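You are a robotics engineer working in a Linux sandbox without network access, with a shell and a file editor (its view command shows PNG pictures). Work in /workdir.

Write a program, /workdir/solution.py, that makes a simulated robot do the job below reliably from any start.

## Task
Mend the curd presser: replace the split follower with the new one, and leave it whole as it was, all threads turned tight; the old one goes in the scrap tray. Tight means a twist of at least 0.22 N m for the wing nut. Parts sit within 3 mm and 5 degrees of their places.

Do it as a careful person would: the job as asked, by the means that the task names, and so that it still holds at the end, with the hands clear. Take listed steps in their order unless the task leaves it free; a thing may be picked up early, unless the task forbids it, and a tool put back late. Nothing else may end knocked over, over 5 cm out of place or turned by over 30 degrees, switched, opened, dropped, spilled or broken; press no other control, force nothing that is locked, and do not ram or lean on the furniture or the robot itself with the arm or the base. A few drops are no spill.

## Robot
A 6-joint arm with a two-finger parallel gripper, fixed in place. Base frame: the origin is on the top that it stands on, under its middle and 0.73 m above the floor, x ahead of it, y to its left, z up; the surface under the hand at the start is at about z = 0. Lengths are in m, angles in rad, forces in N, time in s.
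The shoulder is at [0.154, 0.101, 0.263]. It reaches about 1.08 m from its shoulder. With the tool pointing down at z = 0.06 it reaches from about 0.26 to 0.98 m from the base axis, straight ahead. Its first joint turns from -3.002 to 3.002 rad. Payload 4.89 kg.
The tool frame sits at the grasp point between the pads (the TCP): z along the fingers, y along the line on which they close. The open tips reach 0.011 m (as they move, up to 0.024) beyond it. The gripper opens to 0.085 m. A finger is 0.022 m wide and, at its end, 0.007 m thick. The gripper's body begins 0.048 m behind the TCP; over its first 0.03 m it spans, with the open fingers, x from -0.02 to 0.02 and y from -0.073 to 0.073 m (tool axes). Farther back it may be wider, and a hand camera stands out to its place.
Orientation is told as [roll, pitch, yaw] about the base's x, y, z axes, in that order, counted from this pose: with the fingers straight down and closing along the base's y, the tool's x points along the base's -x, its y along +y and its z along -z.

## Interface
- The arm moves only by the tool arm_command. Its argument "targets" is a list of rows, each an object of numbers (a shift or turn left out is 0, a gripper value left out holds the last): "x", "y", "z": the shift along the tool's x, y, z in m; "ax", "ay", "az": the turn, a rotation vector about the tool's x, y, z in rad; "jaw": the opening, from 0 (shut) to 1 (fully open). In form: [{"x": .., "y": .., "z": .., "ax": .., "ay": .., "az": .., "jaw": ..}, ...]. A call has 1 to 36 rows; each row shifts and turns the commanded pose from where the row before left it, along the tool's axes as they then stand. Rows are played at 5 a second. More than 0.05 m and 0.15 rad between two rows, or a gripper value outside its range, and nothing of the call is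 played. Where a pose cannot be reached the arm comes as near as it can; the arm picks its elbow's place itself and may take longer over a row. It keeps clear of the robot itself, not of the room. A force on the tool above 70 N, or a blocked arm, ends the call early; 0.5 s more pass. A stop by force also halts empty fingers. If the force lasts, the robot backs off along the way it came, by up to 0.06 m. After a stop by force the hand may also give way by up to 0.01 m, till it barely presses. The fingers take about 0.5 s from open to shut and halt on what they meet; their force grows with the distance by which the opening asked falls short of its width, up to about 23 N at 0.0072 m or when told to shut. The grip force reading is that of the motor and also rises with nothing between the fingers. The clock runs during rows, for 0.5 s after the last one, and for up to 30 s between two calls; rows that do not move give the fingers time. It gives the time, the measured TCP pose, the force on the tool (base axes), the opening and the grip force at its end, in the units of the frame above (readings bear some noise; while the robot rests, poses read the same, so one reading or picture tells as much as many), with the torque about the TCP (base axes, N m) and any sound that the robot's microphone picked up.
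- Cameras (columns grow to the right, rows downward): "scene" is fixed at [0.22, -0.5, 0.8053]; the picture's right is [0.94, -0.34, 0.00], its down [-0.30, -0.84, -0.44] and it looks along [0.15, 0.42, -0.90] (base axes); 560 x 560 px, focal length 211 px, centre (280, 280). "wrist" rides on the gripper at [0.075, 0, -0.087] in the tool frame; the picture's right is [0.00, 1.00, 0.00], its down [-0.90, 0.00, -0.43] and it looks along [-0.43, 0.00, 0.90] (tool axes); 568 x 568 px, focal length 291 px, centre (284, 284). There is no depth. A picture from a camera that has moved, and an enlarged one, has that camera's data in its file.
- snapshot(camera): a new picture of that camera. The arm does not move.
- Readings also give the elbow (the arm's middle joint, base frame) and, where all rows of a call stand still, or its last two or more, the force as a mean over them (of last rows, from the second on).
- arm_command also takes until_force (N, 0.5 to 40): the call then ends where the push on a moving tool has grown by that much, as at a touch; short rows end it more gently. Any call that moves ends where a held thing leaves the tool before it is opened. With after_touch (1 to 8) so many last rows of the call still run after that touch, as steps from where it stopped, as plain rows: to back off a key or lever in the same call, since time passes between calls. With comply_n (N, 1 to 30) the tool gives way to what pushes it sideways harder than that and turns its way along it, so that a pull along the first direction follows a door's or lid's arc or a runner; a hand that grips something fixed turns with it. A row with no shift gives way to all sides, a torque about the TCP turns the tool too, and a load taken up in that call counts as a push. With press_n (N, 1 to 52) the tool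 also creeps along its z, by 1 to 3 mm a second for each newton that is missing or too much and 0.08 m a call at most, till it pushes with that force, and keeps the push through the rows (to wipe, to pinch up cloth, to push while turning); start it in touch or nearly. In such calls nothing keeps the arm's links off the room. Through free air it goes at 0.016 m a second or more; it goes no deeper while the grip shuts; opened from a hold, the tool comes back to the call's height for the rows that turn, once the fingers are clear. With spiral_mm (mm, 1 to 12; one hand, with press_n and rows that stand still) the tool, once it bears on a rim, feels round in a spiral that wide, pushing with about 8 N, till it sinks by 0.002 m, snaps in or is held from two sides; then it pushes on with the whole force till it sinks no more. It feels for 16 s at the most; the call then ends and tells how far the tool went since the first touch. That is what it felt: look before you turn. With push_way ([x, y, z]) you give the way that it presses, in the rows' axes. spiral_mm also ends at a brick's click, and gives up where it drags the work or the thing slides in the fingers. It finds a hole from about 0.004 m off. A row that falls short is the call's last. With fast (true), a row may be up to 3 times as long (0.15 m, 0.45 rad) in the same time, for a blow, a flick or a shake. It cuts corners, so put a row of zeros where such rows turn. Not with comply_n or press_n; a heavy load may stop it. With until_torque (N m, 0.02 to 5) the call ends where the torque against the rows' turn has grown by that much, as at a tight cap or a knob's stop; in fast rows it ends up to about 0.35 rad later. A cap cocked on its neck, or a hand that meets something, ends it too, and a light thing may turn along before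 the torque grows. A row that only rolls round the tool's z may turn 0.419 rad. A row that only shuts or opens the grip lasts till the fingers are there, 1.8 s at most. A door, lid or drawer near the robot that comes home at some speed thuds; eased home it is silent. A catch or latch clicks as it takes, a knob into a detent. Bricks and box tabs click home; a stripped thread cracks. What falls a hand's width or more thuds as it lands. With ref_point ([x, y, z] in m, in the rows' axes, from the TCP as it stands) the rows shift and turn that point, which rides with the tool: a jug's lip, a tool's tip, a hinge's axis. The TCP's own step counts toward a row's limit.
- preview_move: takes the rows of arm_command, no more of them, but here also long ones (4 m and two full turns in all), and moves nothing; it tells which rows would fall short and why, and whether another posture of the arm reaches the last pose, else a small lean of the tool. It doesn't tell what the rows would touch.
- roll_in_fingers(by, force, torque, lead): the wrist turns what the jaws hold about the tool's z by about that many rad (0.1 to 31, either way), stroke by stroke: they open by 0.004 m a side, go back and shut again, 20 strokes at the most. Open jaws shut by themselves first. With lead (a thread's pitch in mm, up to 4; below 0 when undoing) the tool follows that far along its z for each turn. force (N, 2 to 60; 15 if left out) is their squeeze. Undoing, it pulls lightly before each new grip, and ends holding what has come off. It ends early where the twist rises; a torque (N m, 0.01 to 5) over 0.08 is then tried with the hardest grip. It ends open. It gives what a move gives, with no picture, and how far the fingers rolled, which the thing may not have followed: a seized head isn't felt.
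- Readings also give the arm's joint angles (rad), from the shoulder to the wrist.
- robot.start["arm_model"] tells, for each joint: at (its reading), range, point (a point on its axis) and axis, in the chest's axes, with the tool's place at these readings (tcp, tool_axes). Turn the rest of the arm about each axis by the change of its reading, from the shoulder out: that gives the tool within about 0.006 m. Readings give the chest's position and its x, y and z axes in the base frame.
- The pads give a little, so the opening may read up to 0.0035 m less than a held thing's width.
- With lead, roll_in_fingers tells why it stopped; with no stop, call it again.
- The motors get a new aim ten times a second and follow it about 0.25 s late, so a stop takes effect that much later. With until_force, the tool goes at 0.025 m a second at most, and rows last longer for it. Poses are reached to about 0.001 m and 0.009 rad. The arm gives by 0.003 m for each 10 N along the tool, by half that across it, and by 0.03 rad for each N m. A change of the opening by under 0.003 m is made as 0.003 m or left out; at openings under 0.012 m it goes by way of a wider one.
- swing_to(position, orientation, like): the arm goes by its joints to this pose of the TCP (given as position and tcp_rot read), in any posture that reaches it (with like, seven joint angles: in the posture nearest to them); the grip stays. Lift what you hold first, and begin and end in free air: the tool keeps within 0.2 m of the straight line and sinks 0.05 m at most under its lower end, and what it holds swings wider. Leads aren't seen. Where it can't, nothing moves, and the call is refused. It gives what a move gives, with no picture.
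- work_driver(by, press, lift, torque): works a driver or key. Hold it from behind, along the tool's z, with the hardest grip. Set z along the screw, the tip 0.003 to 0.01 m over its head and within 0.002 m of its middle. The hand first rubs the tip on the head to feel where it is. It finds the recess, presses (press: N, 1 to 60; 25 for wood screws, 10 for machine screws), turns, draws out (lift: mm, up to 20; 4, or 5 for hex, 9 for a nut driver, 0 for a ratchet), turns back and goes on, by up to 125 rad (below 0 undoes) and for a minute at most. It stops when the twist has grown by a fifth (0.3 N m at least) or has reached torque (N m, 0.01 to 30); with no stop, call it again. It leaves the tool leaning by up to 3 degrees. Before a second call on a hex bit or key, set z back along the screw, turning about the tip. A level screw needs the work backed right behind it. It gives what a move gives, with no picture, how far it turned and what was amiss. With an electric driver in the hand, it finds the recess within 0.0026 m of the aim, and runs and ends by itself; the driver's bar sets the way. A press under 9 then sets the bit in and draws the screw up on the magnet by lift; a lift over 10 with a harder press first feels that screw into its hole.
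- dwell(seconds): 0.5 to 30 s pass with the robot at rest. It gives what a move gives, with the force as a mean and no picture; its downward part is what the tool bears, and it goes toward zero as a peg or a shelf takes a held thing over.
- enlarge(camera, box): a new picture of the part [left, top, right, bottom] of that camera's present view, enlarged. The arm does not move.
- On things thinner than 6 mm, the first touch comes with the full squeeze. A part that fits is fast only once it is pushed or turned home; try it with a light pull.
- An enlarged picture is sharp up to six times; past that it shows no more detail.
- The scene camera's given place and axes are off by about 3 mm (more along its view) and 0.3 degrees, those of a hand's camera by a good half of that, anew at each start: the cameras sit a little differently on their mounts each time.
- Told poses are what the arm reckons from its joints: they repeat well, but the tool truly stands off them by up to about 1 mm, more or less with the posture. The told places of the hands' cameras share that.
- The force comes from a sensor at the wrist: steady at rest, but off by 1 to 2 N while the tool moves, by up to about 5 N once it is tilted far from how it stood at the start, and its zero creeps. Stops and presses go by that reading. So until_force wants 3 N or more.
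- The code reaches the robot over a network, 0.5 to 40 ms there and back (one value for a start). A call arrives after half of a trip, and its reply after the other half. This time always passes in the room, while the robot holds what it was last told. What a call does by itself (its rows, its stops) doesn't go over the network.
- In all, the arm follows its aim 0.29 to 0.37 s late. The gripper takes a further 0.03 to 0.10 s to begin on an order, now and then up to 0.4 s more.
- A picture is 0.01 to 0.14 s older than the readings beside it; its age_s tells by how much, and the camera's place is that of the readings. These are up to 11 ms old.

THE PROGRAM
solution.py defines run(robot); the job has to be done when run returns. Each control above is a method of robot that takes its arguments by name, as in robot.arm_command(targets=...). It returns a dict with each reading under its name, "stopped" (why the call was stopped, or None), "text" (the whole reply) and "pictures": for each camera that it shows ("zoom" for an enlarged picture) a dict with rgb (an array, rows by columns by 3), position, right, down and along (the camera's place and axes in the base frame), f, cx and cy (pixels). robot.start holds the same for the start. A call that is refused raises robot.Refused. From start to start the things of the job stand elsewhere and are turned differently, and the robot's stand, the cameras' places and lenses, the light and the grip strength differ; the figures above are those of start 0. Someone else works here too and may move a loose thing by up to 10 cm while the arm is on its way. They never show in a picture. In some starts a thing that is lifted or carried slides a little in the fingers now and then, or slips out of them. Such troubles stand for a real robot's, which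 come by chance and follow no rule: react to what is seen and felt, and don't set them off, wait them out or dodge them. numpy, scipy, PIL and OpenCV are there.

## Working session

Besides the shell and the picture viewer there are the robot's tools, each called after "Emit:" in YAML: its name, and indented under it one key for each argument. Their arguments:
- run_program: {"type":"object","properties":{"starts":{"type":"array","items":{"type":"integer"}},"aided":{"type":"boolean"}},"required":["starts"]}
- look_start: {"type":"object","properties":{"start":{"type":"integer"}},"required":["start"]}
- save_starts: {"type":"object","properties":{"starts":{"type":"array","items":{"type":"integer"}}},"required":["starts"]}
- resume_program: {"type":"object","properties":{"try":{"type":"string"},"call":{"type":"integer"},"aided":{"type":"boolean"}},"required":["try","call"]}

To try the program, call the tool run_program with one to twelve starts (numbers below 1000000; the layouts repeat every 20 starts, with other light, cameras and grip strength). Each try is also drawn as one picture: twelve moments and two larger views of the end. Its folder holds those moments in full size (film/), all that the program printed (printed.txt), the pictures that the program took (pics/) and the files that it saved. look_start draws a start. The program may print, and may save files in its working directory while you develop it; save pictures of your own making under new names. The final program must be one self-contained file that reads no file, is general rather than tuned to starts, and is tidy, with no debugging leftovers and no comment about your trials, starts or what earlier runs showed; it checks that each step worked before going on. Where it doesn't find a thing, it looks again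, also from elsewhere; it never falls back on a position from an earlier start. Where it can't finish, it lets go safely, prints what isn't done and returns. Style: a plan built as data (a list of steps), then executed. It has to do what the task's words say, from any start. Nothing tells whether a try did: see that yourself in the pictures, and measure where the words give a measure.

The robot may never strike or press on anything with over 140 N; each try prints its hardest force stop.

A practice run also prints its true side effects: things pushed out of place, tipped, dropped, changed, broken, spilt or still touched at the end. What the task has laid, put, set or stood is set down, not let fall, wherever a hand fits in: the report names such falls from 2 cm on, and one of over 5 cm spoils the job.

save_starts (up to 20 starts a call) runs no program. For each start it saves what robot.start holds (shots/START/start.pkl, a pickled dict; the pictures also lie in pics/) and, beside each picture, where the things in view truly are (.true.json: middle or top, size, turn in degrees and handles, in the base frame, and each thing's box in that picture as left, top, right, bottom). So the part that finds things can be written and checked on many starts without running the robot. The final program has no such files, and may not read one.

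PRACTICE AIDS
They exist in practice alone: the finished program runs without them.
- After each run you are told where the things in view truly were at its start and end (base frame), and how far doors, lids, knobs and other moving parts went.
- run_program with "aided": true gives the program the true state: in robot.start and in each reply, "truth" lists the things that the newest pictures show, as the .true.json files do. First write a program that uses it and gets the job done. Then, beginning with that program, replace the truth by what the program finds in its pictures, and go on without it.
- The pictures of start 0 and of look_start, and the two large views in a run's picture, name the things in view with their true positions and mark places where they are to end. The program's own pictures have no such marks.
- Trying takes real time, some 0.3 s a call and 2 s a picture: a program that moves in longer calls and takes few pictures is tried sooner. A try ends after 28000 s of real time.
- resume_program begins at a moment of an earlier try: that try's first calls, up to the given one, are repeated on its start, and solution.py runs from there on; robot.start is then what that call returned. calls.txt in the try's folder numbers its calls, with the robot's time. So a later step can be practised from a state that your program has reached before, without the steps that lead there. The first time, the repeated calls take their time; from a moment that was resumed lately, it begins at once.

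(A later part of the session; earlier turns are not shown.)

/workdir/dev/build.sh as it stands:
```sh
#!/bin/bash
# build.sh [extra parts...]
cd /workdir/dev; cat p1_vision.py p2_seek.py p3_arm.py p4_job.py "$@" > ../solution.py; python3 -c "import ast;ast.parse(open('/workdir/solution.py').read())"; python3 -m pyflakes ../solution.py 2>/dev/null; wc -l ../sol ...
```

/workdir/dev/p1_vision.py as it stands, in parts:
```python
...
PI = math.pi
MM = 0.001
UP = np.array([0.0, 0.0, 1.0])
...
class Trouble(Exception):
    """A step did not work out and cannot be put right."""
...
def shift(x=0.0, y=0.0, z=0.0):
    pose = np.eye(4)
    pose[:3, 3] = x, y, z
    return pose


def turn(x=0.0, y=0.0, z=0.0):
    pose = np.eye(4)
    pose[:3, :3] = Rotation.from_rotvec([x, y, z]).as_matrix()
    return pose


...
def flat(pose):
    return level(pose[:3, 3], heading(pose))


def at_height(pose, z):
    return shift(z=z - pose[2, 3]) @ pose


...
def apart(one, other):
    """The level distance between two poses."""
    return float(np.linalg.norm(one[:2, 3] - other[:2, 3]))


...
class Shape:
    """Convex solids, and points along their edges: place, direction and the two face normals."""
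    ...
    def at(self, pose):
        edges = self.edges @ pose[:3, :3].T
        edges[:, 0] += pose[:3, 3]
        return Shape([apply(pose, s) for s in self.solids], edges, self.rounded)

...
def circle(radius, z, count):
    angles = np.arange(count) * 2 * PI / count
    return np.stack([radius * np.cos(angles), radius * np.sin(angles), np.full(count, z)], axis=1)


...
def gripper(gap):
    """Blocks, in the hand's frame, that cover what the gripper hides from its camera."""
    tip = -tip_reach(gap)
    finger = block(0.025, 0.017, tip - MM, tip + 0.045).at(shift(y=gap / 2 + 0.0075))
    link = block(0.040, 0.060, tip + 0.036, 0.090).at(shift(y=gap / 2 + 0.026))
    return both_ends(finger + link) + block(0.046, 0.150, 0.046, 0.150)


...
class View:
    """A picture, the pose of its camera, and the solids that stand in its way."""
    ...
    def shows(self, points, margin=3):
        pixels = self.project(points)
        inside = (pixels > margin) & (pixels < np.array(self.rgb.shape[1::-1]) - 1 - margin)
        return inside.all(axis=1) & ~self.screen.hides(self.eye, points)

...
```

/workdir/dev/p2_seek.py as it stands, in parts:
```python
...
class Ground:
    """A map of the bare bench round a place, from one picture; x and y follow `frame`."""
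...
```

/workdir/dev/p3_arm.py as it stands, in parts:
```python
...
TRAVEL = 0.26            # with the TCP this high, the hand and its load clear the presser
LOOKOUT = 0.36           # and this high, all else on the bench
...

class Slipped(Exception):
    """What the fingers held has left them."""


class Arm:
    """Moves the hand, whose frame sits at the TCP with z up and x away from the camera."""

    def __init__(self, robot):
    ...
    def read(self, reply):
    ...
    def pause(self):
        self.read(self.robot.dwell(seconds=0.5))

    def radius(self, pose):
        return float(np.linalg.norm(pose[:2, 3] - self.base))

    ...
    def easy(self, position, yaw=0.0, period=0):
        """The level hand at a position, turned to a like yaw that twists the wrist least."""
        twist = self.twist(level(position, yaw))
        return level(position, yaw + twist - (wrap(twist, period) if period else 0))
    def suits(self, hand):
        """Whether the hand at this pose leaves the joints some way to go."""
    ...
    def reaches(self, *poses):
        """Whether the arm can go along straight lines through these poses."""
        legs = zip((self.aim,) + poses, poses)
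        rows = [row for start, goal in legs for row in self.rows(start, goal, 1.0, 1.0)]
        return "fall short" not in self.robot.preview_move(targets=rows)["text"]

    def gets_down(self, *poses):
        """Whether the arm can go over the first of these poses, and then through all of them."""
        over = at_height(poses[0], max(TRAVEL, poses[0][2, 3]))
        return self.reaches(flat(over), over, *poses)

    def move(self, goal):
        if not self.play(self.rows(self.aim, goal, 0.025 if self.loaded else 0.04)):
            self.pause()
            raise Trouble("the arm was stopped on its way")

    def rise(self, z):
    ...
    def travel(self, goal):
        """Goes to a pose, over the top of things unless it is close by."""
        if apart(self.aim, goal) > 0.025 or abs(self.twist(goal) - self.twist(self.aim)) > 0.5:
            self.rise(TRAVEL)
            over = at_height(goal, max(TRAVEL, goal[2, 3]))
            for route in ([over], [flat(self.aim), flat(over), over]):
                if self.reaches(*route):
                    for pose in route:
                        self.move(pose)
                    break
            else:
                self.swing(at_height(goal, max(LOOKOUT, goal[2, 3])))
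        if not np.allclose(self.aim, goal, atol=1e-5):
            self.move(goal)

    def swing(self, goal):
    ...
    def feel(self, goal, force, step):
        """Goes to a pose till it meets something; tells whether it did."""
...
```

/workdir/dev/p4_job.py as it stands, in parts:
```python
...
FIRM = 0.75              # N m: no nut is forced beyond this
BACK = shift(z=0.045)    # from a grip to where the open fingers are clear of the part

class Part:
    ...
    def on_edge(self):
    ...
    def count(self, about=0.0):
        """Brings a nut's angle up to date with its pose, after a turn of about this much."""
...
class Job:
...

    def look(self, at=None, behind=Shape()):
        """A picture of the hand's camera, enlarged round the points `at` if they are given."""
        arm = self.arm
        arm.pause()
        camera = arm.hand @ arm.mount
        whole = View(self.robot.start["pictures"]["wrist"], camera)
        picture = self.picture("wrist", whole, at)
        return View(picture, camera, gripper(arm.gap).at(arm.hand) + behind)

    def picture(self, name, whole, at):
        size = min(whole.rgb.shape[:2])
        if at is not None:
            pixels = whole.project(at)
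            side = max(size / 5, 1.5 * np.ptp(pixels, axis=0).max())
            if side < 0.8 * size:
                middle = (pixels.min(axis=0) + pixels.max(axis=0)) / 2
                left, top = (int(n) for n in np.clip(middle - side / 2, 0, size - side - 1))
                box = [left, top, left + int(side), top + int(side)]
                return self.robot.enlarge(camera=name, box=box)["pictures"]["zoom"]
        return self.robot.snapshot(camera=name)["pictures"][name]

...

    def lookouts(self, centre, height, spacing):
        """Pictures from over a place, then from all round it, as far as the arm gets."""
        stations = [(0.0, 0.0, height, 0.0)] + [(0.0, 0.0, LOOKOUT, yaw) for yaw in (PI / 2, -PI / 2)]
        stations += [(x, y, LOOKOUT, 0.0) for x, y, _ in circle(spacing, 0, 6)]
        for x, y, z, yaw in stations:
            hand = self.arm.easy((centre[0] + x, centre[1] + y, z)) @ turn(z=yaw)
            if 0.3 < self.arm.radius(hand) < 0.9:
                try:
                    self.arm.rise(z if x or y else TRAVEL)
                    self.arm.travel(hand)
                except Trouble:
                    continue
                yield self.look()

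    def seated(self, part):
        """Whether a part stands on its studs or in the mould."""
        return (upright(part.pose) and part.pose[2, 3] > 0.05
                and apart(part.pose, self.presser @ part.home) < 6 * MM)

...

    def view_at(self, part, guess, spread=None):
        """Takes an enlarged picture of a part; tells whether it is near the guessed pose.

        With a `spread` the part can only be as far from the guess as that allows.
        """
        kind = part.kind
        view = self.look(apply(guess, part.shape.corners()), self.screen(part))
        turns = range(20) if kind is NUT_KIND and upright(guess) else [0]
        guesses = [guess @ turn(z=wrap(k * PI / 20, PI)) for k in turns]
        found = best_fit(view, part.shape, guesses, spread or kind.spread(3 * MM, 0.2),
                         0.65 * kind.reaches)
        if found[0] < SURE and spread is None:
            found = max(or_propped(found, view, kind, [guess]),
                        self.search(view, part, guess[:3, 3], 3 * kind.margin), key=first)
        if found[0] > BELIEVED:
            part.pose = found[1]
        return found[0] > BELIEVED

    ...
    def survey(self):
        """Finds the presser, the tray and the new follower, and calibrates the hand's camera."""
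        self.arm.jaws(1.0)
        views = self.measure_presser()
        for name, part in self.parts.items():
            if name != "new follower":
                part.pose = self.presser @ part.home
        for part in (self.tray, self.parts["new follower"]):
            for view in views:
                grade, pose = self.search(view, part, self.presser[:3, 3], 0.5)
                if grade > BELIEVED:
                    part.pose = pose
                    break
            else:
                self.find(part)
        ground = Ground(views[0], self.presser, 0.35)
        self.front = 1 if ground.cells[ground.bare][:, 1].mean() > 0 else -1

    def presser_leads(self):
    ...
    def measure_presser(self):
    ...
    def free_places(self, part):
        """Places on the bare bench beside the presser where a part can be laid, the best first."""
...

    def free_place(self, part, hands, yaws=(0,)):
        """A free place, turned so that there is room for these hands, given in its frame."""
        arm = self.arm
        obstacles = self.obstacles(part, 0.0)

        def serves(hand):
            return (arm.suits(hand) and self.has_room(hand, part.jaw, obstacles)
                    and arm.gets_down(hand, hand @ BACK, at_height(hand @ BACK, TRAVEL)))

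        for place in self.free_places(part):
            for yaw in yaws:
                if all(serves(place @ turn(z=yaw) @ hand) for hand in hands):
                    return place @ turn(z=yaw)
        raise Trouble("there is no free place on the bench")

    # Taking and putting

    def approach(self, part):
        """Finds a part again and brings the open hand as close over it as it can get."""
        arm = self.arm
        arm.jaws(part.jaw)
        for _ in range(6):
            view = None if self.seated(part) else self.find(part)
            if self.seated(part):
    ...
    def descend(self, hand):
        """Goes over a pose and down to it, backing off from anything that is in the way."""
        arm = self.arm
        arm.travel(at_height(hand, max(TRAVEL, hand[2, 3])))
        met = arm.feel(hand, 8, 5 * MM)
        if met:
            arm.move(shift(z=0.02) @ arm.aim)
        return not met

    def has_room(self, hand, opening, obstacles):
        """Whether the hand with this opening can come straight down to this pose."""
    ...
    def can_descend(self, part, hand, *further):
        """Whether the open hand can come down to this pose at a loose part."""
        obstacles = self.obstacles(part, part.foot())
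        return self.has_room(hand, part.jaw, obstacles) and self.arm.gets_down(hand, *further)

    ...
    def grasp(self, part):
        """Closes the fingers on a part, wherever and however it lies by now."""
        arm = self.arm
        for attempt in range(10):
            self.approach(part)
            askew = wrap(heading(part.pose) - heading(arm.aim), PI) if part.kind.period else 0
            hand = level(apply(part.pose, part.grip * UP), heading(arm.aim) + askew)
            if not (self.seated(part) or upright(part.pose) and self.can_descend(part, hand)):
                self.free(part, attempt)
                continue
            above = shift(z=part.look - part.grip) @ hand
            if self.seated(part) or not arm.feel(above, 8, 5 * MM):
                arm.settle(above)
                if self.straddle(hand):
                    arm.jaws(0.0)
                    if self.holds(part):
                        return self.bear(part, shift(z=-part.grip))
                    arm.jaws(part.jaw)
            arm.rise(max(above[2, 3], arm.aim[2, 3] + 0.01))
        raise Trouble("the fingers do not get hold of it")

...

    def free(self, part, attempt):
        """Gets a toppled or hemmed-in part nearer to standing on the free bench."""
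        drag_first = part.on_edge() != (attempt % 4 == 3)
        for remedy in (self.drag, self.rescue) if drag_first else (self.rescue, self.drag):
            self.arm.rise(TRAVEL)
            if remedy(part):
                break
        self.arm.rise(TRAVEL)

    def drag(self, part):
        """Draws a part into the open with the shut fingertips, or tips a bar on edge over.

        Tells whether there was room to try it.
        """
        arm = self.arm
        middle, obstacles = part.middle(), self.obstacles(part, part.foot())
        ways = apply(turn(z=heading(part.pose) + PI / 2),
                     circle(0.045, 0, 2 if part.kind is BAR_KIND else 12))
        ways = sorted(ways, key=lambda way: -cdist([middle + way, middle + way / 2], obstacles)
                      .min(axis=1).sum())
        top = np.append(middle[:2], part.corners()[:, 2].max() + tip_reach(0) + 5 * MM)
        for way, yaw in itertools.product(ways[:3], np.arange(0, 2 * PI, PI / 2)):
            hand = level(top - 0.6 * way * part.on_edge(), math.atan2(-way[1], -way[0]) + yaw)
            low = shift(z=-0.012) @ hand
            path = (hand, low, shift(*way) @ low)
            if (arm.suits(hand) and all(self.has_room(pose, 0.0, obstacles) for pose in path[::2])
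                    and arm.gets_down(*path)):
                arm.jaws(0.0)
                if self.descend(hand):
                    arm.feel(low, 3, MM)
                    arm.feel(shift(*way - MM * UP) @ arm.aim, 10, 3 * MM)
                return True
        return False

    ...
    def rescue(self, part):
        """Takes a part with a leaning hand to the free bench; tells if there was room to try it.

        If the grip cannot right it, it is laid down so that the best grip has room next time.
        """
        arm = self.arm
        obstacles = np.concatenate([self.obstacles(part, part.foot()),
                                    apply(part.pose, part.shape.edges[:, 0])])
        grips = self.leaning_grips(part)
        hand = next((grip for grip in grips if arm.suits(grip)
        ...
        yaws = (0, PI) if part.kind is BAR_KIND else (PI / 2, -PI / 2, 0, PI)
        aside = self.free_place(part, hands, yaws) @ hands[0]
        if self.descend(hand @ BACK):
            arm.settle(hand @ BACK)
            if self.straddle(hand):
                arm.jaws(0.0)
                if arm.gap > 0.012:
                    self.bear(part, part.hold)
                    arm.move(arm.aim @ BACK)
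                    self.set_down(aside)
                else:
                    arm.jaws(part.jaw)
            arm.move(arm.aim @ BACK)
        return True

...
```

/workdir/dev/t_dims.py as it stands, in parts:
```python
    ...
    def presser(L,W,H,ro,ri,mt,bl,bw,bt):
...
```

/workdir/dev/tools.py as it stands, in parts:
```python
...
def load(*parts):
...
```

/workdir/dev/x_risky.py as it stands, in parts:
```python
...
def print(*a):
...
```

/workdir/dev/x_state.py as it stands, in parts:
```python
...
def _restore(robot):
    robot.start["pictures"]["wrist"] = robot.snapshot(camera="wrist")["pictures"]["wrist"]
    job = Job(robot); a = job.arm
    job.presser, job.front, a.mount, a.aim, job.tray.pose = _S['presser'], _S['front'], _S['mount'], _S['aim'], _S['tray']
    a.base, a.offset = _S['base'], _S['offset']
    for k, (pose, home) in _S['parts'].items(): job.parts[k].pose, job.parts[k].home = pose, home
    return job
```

```bash
cd /workdir/dev && python3 - <<'E'
def sub(fn, old, new, count=1):
    s=open(fn).read()
    assert s.count(old)==count, (fn, old[:60], s.count(old))
    open(fn,'w').write(s.replace(old,new))
def between(fn, a, b, new):
    s=open(fn).read(); i=s.index(a); j=s.index(b,i)
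    open(fn,'w').write(s[:i]+new+s[j:])
f='p3_arm.py'
between(f,'    def gets_down(self, *poses):','    def move(self, goal):','''    def route(self, *poses):
        """Poses that lead over the first of these, if the arm can then go on through them all."""
        start, over = (aloft(pose) for pose in (self.aim, poses[0]))
        routes = ([over], [flat(start), flat(over), over])
        return next((route for route in routes if self.reaches(start, *route, *poses)), [])

''')
between(f,'            over = at_height(goal, max(TRAVEL, goal[2, 3]))\n            for route','        if not np.allclose(self.aim, goal, atol=1e-5):','''            route = self.route(aloft(goal))
            for pose in route:
                self.move(pose)
            if not route:
                self.swing(aloft(goal, LOOKOUT))
''')
sub(f,'''class Slipped(Exception):
    """What the fingers held has left them."""
''','''class Slipped(Exception):
    """What the fingers held has left them."""


def aloft(pose, height=TRAVEL):
    return at_height(pose, max(height, pose[2, 3]))
''')
sub(f,'''        legs = zip((self.aim,) + poses, poses)
''','''        legs = [leg for leg in zip((self.aim,) + poses, poses) if not np.allclose(*leg)]
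''')
sub(f,'''        return "fall short" not in self.robot.preview_move(targets=rows)["text"]
''','''        return not rows or "fall short" not in self.robot.preview_move(targets=rows)["text"]
''')
f='p4_job.py'
sub(f,'''BACK = shift(z=0.045) ''','''BEHIND = 0.26            # farther behind the presser than this, the hand feels its way
BACK = shift(z=0.045) ''')
between(f,'    def lookouts(self, centre, height, spacing):','    def seated(self, part):','''    def drawn_in(self, hand):
        """A pose of the hand, shifted away from where a wall may be."""
        if self.presser is None:
            way = np.append(hand[:2, 3] - self.arm.base, 0)
            usual = self.arm.radius(shift(*self.robot.start["position"]))
            return shift(*way * min(0, usual / self.arm.radius(hand) - 1)) @ hand
        forward = self.front * self.presser[:3, 1]
        return shift(*forward * max(0, forward @ (self.presser - hand)[:3, 3] - BEHIND)) @ hand

    def station(self, x, y, z):
        return self.arm.easy(self.drawn_in(shift(x, y, z))[:3, 3])

    def lookouts(self, centre, height, spacing):
        """Pictures from over a place, then from all round it, as far as the arm gets."""
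        arm = self.arm
        stations = [(0, 0, height, 0)] + [(0, 0, LOOKOUT, yaw) for yaw in (PI / 2, -PI / 2)]
        stations += [(x, y, LOOKOUT, 0) for x, y, _ in circle(spacing, 0, 6)]
        for x, y, z, yaw in stations:
            hand = self.station(centre[0] + x, centre[1] + y, z) @ turn(z=yaw)
            if 0.3 < arm.radius(hand) < 0.9 and self.visit(hand):
                yield self.look()

    def visit(self, hand):
        """Takes the empty hand to a pose high up, if there is a clear way; tells if it did."""
        with contextlib.suppress(Trouble):
            self.arm.rise(hand[2, 3])
            if self.arm.route(hand):
                self.arm.travel(hand)
                return True
        return False

''')
between(f,'        arm = self.arm\n        here, middle = arm.aim, part.middle()','    def view_at(self','''        arm = self.arm
        here, middle = arm.aim, part.middle()
        hands = [self.station(x, y, LOOKOUT) @ turn(z=k * PI / 4) for k in range(-3, 4)
                 for x, y, _ in np.linspace(middle, self.presser[:3, 3], 4)[:3]]
        hands.sort(key=lambda hand: 2 * apart(hand, part.pose) - apart(hand @ arm.mount,
                                                                      here @ arm.mount))
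        if not any(self.outlook(hand).shows(middle[None], 60)[0] and self.visit(hand)
                   for hand in hands):
            return True
        if self.view_at(part, part.pose) and np.linalg.norm(part.middle() - middle) < 0.015:
            return True
        self.visit(here)
        return False

''')
between(f,'    def look(self, at=None','    def picture(self','''    def outlook(self, hand):
        """A view that tells what the camera would show with the hand at this pose."""
        return View(self.robot.start["pictures"]["wrist"], hand @ self.arm.mount,
                    gripper(self.arm.gap).at(hand))

    def look(self, at=None, behind=Shape()):
        """A picture of the hand's camera, enlarged round the points `at` if they are given."""
        self.arm.pause()
        whole = self.outlook(self.arm.hand)
        return View(self.picture(whole, at), whole.camera, whole.screen + behind)

''')
sub(f,'def picture(self, name, whole, at):','def picture(self, whole, at):')
sub(f,'enlarge(camera=name, box=box)','enlarge(camera="wrist", box=box)')
sub(f,'snapshot(camera=name)["pictures"][name]','snapshot(camera="wrist")["pictures"]["wrist"]')
sub(f,'''        ground = Ground(views[0], self.presser, 0.35)
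        self.front = 1 if ground.cells[ground.bare][:, 1].mean() > 0 else -1
''','')
sub(f,'''        views = self.measure_presser()
''','''        views = self.measure_presser()
        ground = Ground(views[0], self.presser, 0.35)
        self.front = 1 if ground.cells[ground.bare][:, 1].mean() > 0 else -1
''')
between(f,'    def free_place(self, part, hands','    # Taking and putting','''    def free_place(self, part, hands, yaws=(0,)):
        """A free place, turned so that there is room for these hands, given in its frame.

        If it can be, it is so far within reach that the part may still be pushed about.
        """
        arm = self.arm
        obstacles = self.obstacles(part, 0.0)

        def serves(hand):
            return (arm.suits(hand) and self.has_room(hand, part.jaw, obstacles)
                    and arm.route(hand, hand @ BACK, aloft(hand @ BACK)))

        for spare, places in zip((0.1, 0.05, 0.01), itertools.tee(self.free_places(part), 3)):
            for place in places:
                grips = [place @ shift(*way) for way in circle(spare, part.grip, 8)]
                if all(arm.route(grip) for grip in sorted(grips, key=arm.bearing)):
                    for yaw in yaws:
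                        if all(serves(place @ turn(z=yaw) @ hand) for hand in hands):
                            return place @ turn(z=yaw)
        raise Trouble("there is no free place on the bench")

''')
sub(f,'''        arm.travel(at_height(hand, max(TRAVEL, hand[2, 3])))
        met = arm.feel(hand, 8, 5 * MM)
        if met:
            arm.move(shift(z=0.02) @ arm.aim)
        return not met
''','''        arm.travel(self.drawn_in(aloft(hand)))
        for goal in (aloft(hand), hand):
            start = arm.aim
            if not np.allclose(start, goal, atol=1e-5) and arm.feel(goal, 8, 5 * MM):
                way = (start - goal)[:3, 3]
                arm.move(shift(*0.02 * way / np.linalg.norm(way)) @ arm.aim)
                return False
        return True
''')
sub(f,'and self.arm.gets_down(hand, *further)','and bool(self.arm.route(hand, *further))')
sub(f,'and arm.gets_down(*path)):','and arm.route(*path)):')
sub(f,'''                self.free(part, attempt)
                continue
''','''                if not self.free(part, attempt) and attempt > 1:
                    break
                continue
''')
between(f,'    def free(self, part, attempt):','    def drag(self, part):','''    def free(self, part, attempt):
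        """Gets a toppled or hemmed-in part nearer to standing on the free bench.

        Tells whether there was room to try it.
        """
        self.arm.travel(self.presser @ shift(z=LOOKOUT))
        drag_first = part.on_edge() != (attempt % 4 == 3)
        remedies = (self.drag, self.rescue) if drag_first else (self.rescue, self.drag)
        return any(remedy(part) for remedy in remedies)

''')
sub(f,'''        """Draws a part into the open with the shut fingertips, or tips a bar on edge over.

        Tells whether there was room to try it.
        """
''','''        """Draws a part into the open with the shut fingertips, or tips a bar on edge over."""
''')
sub(f,'''                    arm.feel(shift(*way - MM * UP) @ arm.aim, 10, 3 * MM)
''','''                    arm.feel(shift(*way - MM * UP) @ arm.aim, 10, 3 * MM)
                arm.rise(TRAVEL)
''')
sub(f,'''"""Takes a part with a leaning hand to the free bench; tells if there was room to try it.''','''"""Takes a part with a leaning hand to the free bench.''')
sub(f,'''            arm.move(arm.aim @ BACK)
        return True
''','''            arm.move(arm.aim @ BACK)
        arm.rise(TRAVEL)
        return True
''')
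E
grep -n "gets_down" p*.py; ./build.sh p9_dev.py
```

```text
1795 ../solution.py
```

```bash
cd /workdir/dev && sed -i 's/Takes the empty hand to a pose high up/Takes the hand to a pose high up/' p4_job.py && ./build.sh p9_dev.py
```

```text
1795 ../solution.py
```

Emit:
run_program:
  starts: [11,2,6,13,12,38]
  aided: true

```text
start 11: the program ran to its end; ended at 918 s after 977 calls; force stops 0; side effects: none; picture: runs/035_start11/film.png
truly, at the start (base frame, m): curd mould middle [0.25, -0.42, 0.062], turned -90.0 degrees; new follower middle [0.248, -0.658, 0.033], turned -62.0 degrees; cross bar middle [0.25, -0.42, 0.147], turned -90.0 degrees; wing nut middle [0.25, -0.505, 0.166], turned -90.0 degrees; split follower middle [0.25, -0.42, 0.105], turned -90.0 degrees; scrap top [0.355, -0.15, 0.004], turned -90.0 degrees
truly, at the end (base frame, m): curd mould middle [0.25, -0.42, 0.061], turned -90.0 degrees; new follower middle [0.251, -0.421, 0.105], turned -112.0 degrees; cross bar middle [0.25, -0.419, 0.147], turned -91.0 degrees; wing nut middle [0.25, -0.335, 0.166], turned -126.0 degrees; wing nut middle [0.25, -0.505, 0.166], turned -121.0 degrees; split follower middle [0.356, -0.15, 0.037], turned -90.0 degrees
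[882s]   it holds 0.61 N m
[909s]   it holds 0.54 N m
[918s] Could not check the presser: the cross bar is out of its place.
[918s] Not done: check the presser; lift the hand clear.
end at 918.1 calls 977

start 2: the program ran to its end; ended at 913 s after 1006 calls; force stops 0; side effects: none; picture: runs/035_start2/film.png
truly, at the start (base frame, m): curd mould middle [0.2, -0.57, 0.062], turned -90.0 degrees; new follower middle [0.178, -0.83, 0.033], turned 125.0 degrees; cross bar middle [0.2, -0.57, 0.147], turned -90.0 degrees; wing nut middle [0.2, -0.485, 0.166], turned -90.0 degrees; wing nut middle [0.2, -0.655, 0.166], turned -90.0 degrees; split follower middle [0.2, -0.57, 0.105], turned -90.0 degrees; scrap top [0.305, -0.3, 0.004], turned -90.0 degrees; scrap tray middle [0.305, -0.3, 0.015], turned -90.0 degrees
truly, at the end (base frame, m): curd mould middle [0.2, -0.57, 0.061], turned -90.0 degrees; new follower middle [0.2, -0.571, 0.105], turned 126.0 degrees; cross bar middle [0.2, -0.571, 0.147], turned -90.0 degrees; wing nut middle [0.2, -0.485, 0.166], turned -124.0 degrees; wing nut middle [0.2, -0.655, 0.166], turned 55.0 degrees; split follower middle [0.308, -0.299, 0.037], turned -90.0 degrees; scrap top [0.305, -0.3, 0.004], turned -90.0 degrees; leaflet middle [0.432, -0.891, 0.133], turned -99.0 degrees
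[869s]   it holds 0.54 N m
[896s]   it holds 0.52 N m
end at 913.1 calls 1006

start 6: the program ran to its end; ended at 922 s after 687 calls; force stops 0; side effects: none; picture: runs/035_start6/film.png
truly, at the start (base frame, m): curd mould middle [0.57, 0.2, 0.062], turned 0.0 degrees; new follower middle [0.811, 0.202, 0.033], turned -72.0 degrees; cross bar middle [0.57, 0.2, 0.147], turned 0.0 degrees; wing nut middle [0.485, 0.2, 0.166], turned 0.0 degrees; wing nut middle [0.655, 0.2, 0.166], turned 0.0 degrees; split follower middle [0.57, 0.2, 0.105], turned 0.0 degrees; scrap top [0.3, 0.305, 0.004], turned 0.0 degrees
truly, at the end (base frame, m): curd mould middle [0.57, 0.2, 0.061], turned 0.0 degrees; new follower middle [0.57, 0.2, 0.105], turned -122.0 degrees; cross bar middle [0.569, 0.2, 0.147], turned -1.0 degrees; wing nut middle [0.485, 0.2, 0.166], turned 147.0 degrees; wing nut middle [0.655, 0.2, 0.166], turned 147.0 degrees; split follower middle [0.299, 0.306, 0.037], turned 0.0 degrees; scrap top [0.3, 0.305, 0.004], turned 0.0 degrees; leaflet middle [0.888, 0.466, 0.133], turned 7.0 degrees
[877s]   it holds 0.50 N m
[903s]   it holds 0.51 N m
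end at 922.0 calls 687

start 13: the program ran to its end; ended at 975 s after 931 calls; force stops 0; side effects: none; picture: runs/035_start13/film.png
truly, at the start (base frame, m): curd mould middle [0.25, -0.57, 0.062], turned -90.0 degrees; new follower middle [0.195, -0.875, 0.033], turned -162.0 degrees; cross bar middle [0.25, -0.57, 0.147], turned -90.0 degrees; wing nut middle [0.25, -0.485, 0.166], turned -90.0 degrees; wing nut middle [0.25, -0.655, 0.166], turned -90.0 degrees; split follower middle [0.25, -0.57, 0.105], turned -90.0 degrees; scrap top [0.355, -0.3, 0.004], turned -90.0 degrees; scrap tray middle [0.355, -0.3, 0.015], turned -90.0 degrees
truly, at the end (base frame, m): curd mould middle [0.25, -0.57, 0.061], turned -90.0 degrees; new follower middle [0.25, -0.57, 0.105], turned -168.0 degrees; cross bar middle [0.25, -0.57, 0.147], turned -90.0 degrees; wing nut middle [0.25, -0.485, 0.166], turned -123.0 degrees; wing nut middle [0.25, -0.655, 0.166], turned 55.0 degrees; leaflet middle [0.372, -0.746, 0.073], turned -115.0 degrees
[467s]   it slipped from the fingers
[545s]   it slipped from the fingers
[930s]   it holds 0.54 N m
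[958s]   it holds 0.54 N m
end at 975.2 calls 931

start 12: the program ran to its end; ended at 955 s after 886 calls; force stops 0; side effects: none; picture: runs/035_start12/film.png
truly, at the start (base frame, m): curd mould middle [0.3, -0.52, 0.062], turned -90.0 degrees; new follower middle [0.326, -0.786, 0.033], turned -83.0 degrees; cross bar middle [0.3, -0.52, 0.147], turned -90.0 degrees; wing nut middle [0.3, -0.435, 0.166], turned -90.0 degrees; wing nut middle [0.3, -0.605, 0.166], turned -90.0 degrees; split follower middle [0.3, -0.52, 0.105], turned -90.0 degrees; scrap top [0.405, -0.25, 0.004], turned -90.0 degrees
truly, at the end (base frame, m): curd mould middle [0.3, -0.52, 0.061], turned -90.0 degrees; new follower middle [0.3, -0.52, 0.105], turned -92.0 degrees; cross bar middle [0.301, -0.521, 0.147], turned -90.0 degrees; wing nut middle [0.3, -0.435, 0.166], turned -124.0 degrees; wing nut middle [0.3, -0.605, 0.166], turned 55.0 degrees; split follower middle [0.405, -0.249, 0.037], turned -90.0 degrees; scrap top [0.405, -0.25, 0.004], turned -90.0 degrees; leaflet middle [0.429, -0.677, 0.074], turned -112.0 degrees
[182s]   it slipped from the fingers
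[911s]   it holds 0.50 N m
[937s]   it holds 0.50 N m
end at 954.8 calls 886

start 38: the program ran to its end; ended at 944 s after 847 calls; force stops 0; side effects: none; picture: runs/035_start38/film.png
truly, at the start (base frame, m): curd mould middle [0.3, -0.52, 0.062], turned -90.0 degrees; new follower middle [0.161, -0.732, 0.033], turned 147.0 degrees; cross bar middle [0.3, -0.52, 0.147], turned -90.0 degrees; wing nut middle [0.3, -0.435, 0.166], turned -90.0 degrees; wing nut middle [0.3, -0.605, 0.166], turned -90.0 degrees; split follower middle [0.3, -0.52, 0.105], turned -90.0 degrees; scrap top [0.405, -0.25, 0.004], turned -90.0 degrees; scrap tray middle [0.405, -0.25, 0.015], turned -90.0 degrees
truly, at the end (base frame, m): curd mould middle [0.3, -0.52, 0.061], turned -90.0 degrees; new follower middle [0.3, -0.521, 0.105], turned 149.0 degrees; cross bar middle [0.3, -0.521, 0.147], turned -91.0 degrees; wing nut middle [0.3, -0.435, 0.166], turned -119.0 degrees; wing nut middle [0.3, -0.605, 0.166], turned -129.0 degrees; split follower middle [0.406, -0.251, 0.037], turned -90.0 degrees; scrap top [0.405, -0.25, 0.004], turned -90.0 degrees; leaflet middle [0.501, -0.89, 0.133], turned -91.0 degrees
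[893s]   it holds 0.50 N m
[926s]   it holds 0.58 N m
end at 943.6 calls 847
```

View /workdir/runs/035_start12/film.png

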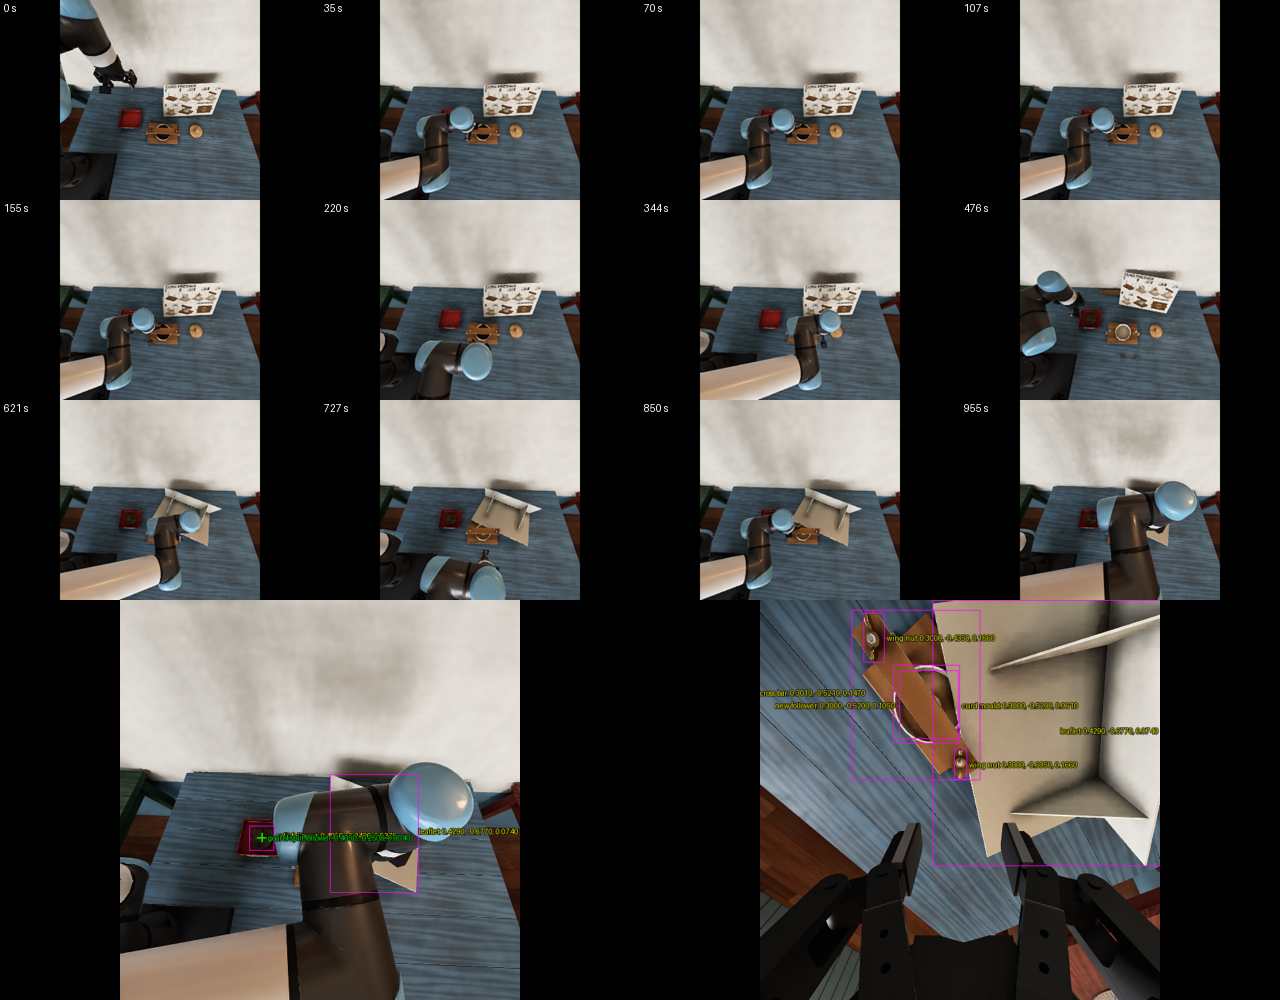

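```bash
cd /workdir && grep "inspect" runs/035_start*/log.txt | grep FIT | cut -c6-170; grep -H "carry.release" runs/035_start*/log.txt | awk '{print $1,$6,$7,$8}' | sed 's/runs.035_//; s/.log.txt:[0-9]*//' | awk '{if($1!=p){printf "\n%s",$1;p=$1}; if($4<30) printf " (%d,%d)",$2,$3}'
```

```text
035_start11/log.txt:   FIT74 bar inspect.view_at.best_fit s0.89 of1 (249.5 -418.8 134.6 y-90.4 p-0.6 r0.8)  TRUE [250, -419] z138 y-91.0 t0
035_start12/log.txt:   FIT103 bar inspect.view_at.best_fit s0.90 of1 (300.5 -520.8 138.0 y-90.0 p0.0 r0.0)  TRUE [301, -521] z138 y-90.0 t0
035_start13/log.txt:   FIT92 bar inspect.view_at.best_fit s0.84 of1 (249.9 -569.6 138.0 y-90.5 p0.0 r0.0)  TRUE [250, -570] z138 y-90.0 t0
035_start2/log.txt:   FIT114 bar inspect.view_at.best_fit s0.77 of1 (199.6 -571.2 138.0 y-90.4 p0.0 r0.0)  TRUE [200, -571] z138 y-90.0 t0
035_start38/log.txt:   FIT137 bar inspect.view_at.best_fit s0.87 of1 (301.1 -520.5 136.3 y-90.8 p-1.2 r3.9)  TRUE [300, -521] z138 y-91.0 t0
035_start6/log.txt:   FIT90 bar inspect.view_at.best_fit s0.80 of1 (569.3 199.8 138.0 y-0.3 p0.0 r0.0)  TRUE [569, 200] z138 y-1.0 t0

start11 (80,-660) (79,-730) (499,-332)
start12 (129,-618) (670,-412)
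start13 (80,-650) (79,-749) (590,-460)
start2 (30,-729) (0,-790) (450,-508)
start38 (129,-520) (108,-620) (460,-522)
start6 (569,30) (669,30) (579,-68)
```

```bash
cd /workdir && cat > dev/leaf.py <<'E'
import sys,glob,pickle,re,numpy as np
for d in sorted(sum((glob.glob(f'/workdir/runs/{a}') for a in sys.argv[1:]),[])):
    seq=[]
    for f in sorted(glob.glob(d+'/fits/*.pkl'),key=lambda f:int(f.split('/')[-1][:-4])):
        p=pickle.load(open(f,'rb'))
        for t in p['truth'] or []:
            if 'leaflet' in t['name']:
                s=(tuple(np.round(np.array(t['centre'])*1e3).astype(int).tolist()),t['yaw'])
                if not seq or seq[-1][1]!=s: seq.append((p['n'],s,p['who'].split('.')[0]))
    print(d.split('/')[-1],len(seq),seq[:1],seq[1:2],seq[2:][-1:])
E
python3 dev/leaf.py '035_*' '029_*' '027_*' '031_*' '033_*' | cut -c1-200
```

```text
027_start20 1 [(17, ((507, -759, 133), -91.0), 'search')] [] []
027_start29 1 [(17, ((554, -738, 133), -90.0), 'search')] [] []
027_start35 1 [(17, ((486, -807, 133), -94.0), 'search')] [] []
027_start38 1 [(129, ((501, -890, 133), -91.0), 'view_nut')] [] []
029_start20 1 [(17, ((507, -759, 133), -91.0), 'search')] [] []
029_start29 1 [(17, ((554, -738, 133), -90.0), 'search')] [] []
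029_start35 1 [(17, ((486, -807, 133), -94.0), 'search')] [] []
029_start46 1 [(17, ((888, 466, 133), 7.0), 'search')] [] []
031_start0 1 [(21, ((507, -759, 133), -91.0), 'search')] [] []
031_start1 2 [(21, ((496, -774, 133), -99.0), 'search')] [(803, ((504, -779, 133), -101.0), 'search')] []
031_start2 1 [(21, ((432, -891, 133), -99.0), 'search')] [] []
031_start4 1 [(5, ((512, -791, 133), -90.0), 'measure_presser')] [] []
031_start5 1 [(21, ((547, -810, 133), -73.0), 'search')] [] []
031_start6 1 [(21, ((888, 466, 133), 7.0), 'search')] [] []
031_start7 1 [(5, ((521, -736, 133), -97.0), 'measure_presser')] [] []
031_start8 1 [(132, ((540, -866, 133), -73.0), 'view_nut')] [] []
033_start10 15 [(5, ((521, -753, 133), -90.0), 'measure_presser')] [(411, ((521, -754, 133), -90.0), 'search')] [(570, ((564, -751, 133), -98.0), 'search')]
033_start11 1 [(21, ((540, -684, 133), -85.0), 'search')] [] []
033_start12 1 [(5, ((548, -726, 133), -85.0), 'measure_presser')] [] []
033_start13 1 [(5, ((480, -761, 133), -79.0), 'measure_presser')] [] []
033_start2 1 [(21, ((432, -891, 133), -99.0), 'search')] [] []
033_start4 1 [(5, ((512, -791, 133), -90.0), 'measure_presser')] [] []
033_start8 1 [(132, ((540, -866, 133), -73.0), 'view_nut')] [] []
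033_start9 1 [(22, ((554, -738, 133), -90.0), 'search')] [] []
035_start11 1 [(21, ((540, -684, 133), -85.0), 'search')] [] []
035_start12 3 [(5, ((548, -726, 133), -85.0), 'measure_presser')] [(471, ((608, -704, 133), -100.0), 'lower')] [(591, ((429, -677, 74), -112.0), 'lower')]
035_start13 4 [(5, ((480, -761, 133), -79.0), 'measure_presser')] [(470, ((553, -760, 133), -102.0), 'lower')] [(641, ((372, -746, 73), -115.0), 'lower')]
035_start2 1 [(21, ((432, -891, 133), -99.0), 'search')] [] []
035_start38 1 [(146, ((501, -890, 133), -91.0), 'view_nut')] [] []
035_start6 1 [(21, ((888, 466, 133), 7.0), 'search')] [] []
```

```bash
cd /workdir && python3 - <<'E'
import json,glob
for s in range(20):
    T={}
    for f in glob.glob(f'shots/{s}/pics/*.true.json'):
        d=json.load(open(f)); d=d if isinstance(d,list) else d.get('things',d)
        for t in d: T[t['name']]=t
    g=lambda n: next(([round(x*1e3) for x in t.get('centre',t.get('middle',[0,0]))[:2]] for k,t in T.items() if n in k),None)
    print(s,g('mould'),g('new foll'),g('leaflet'),end=' | ' if s%2==0 else '\n')
E
```

```text
0 [300, -420] [135, -546] None | 1 [250, -470] [121, -676] None
2 [200, -570] [178, -830] None | 3 [250, -420] [230, -650] None
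4 [300, -520] [205, -750] None | 5 [300, -520] [217, -822] None
6 [570, 200] [811, 202] None | 7 [250, -520] [225, -781] None
8 [300, -520] [296, -768] None | 9 [250, -520] [167, -843] None
10 [250, -520] [255, -801] None | 11 [250, -420] [248, -658] None
12 [300, -520] [326, -786] None | 13 [250, -570] [195, -875] None
14 [300, -520] [259, -803] None | 15 [200, -570] [117, -785] None
16 [300, -470] [220, -672] None | 17 [200, -570] [152, -817] None
18 [300, -520] [161, -732] None | 19 [300, -520] [187, -710] None
```

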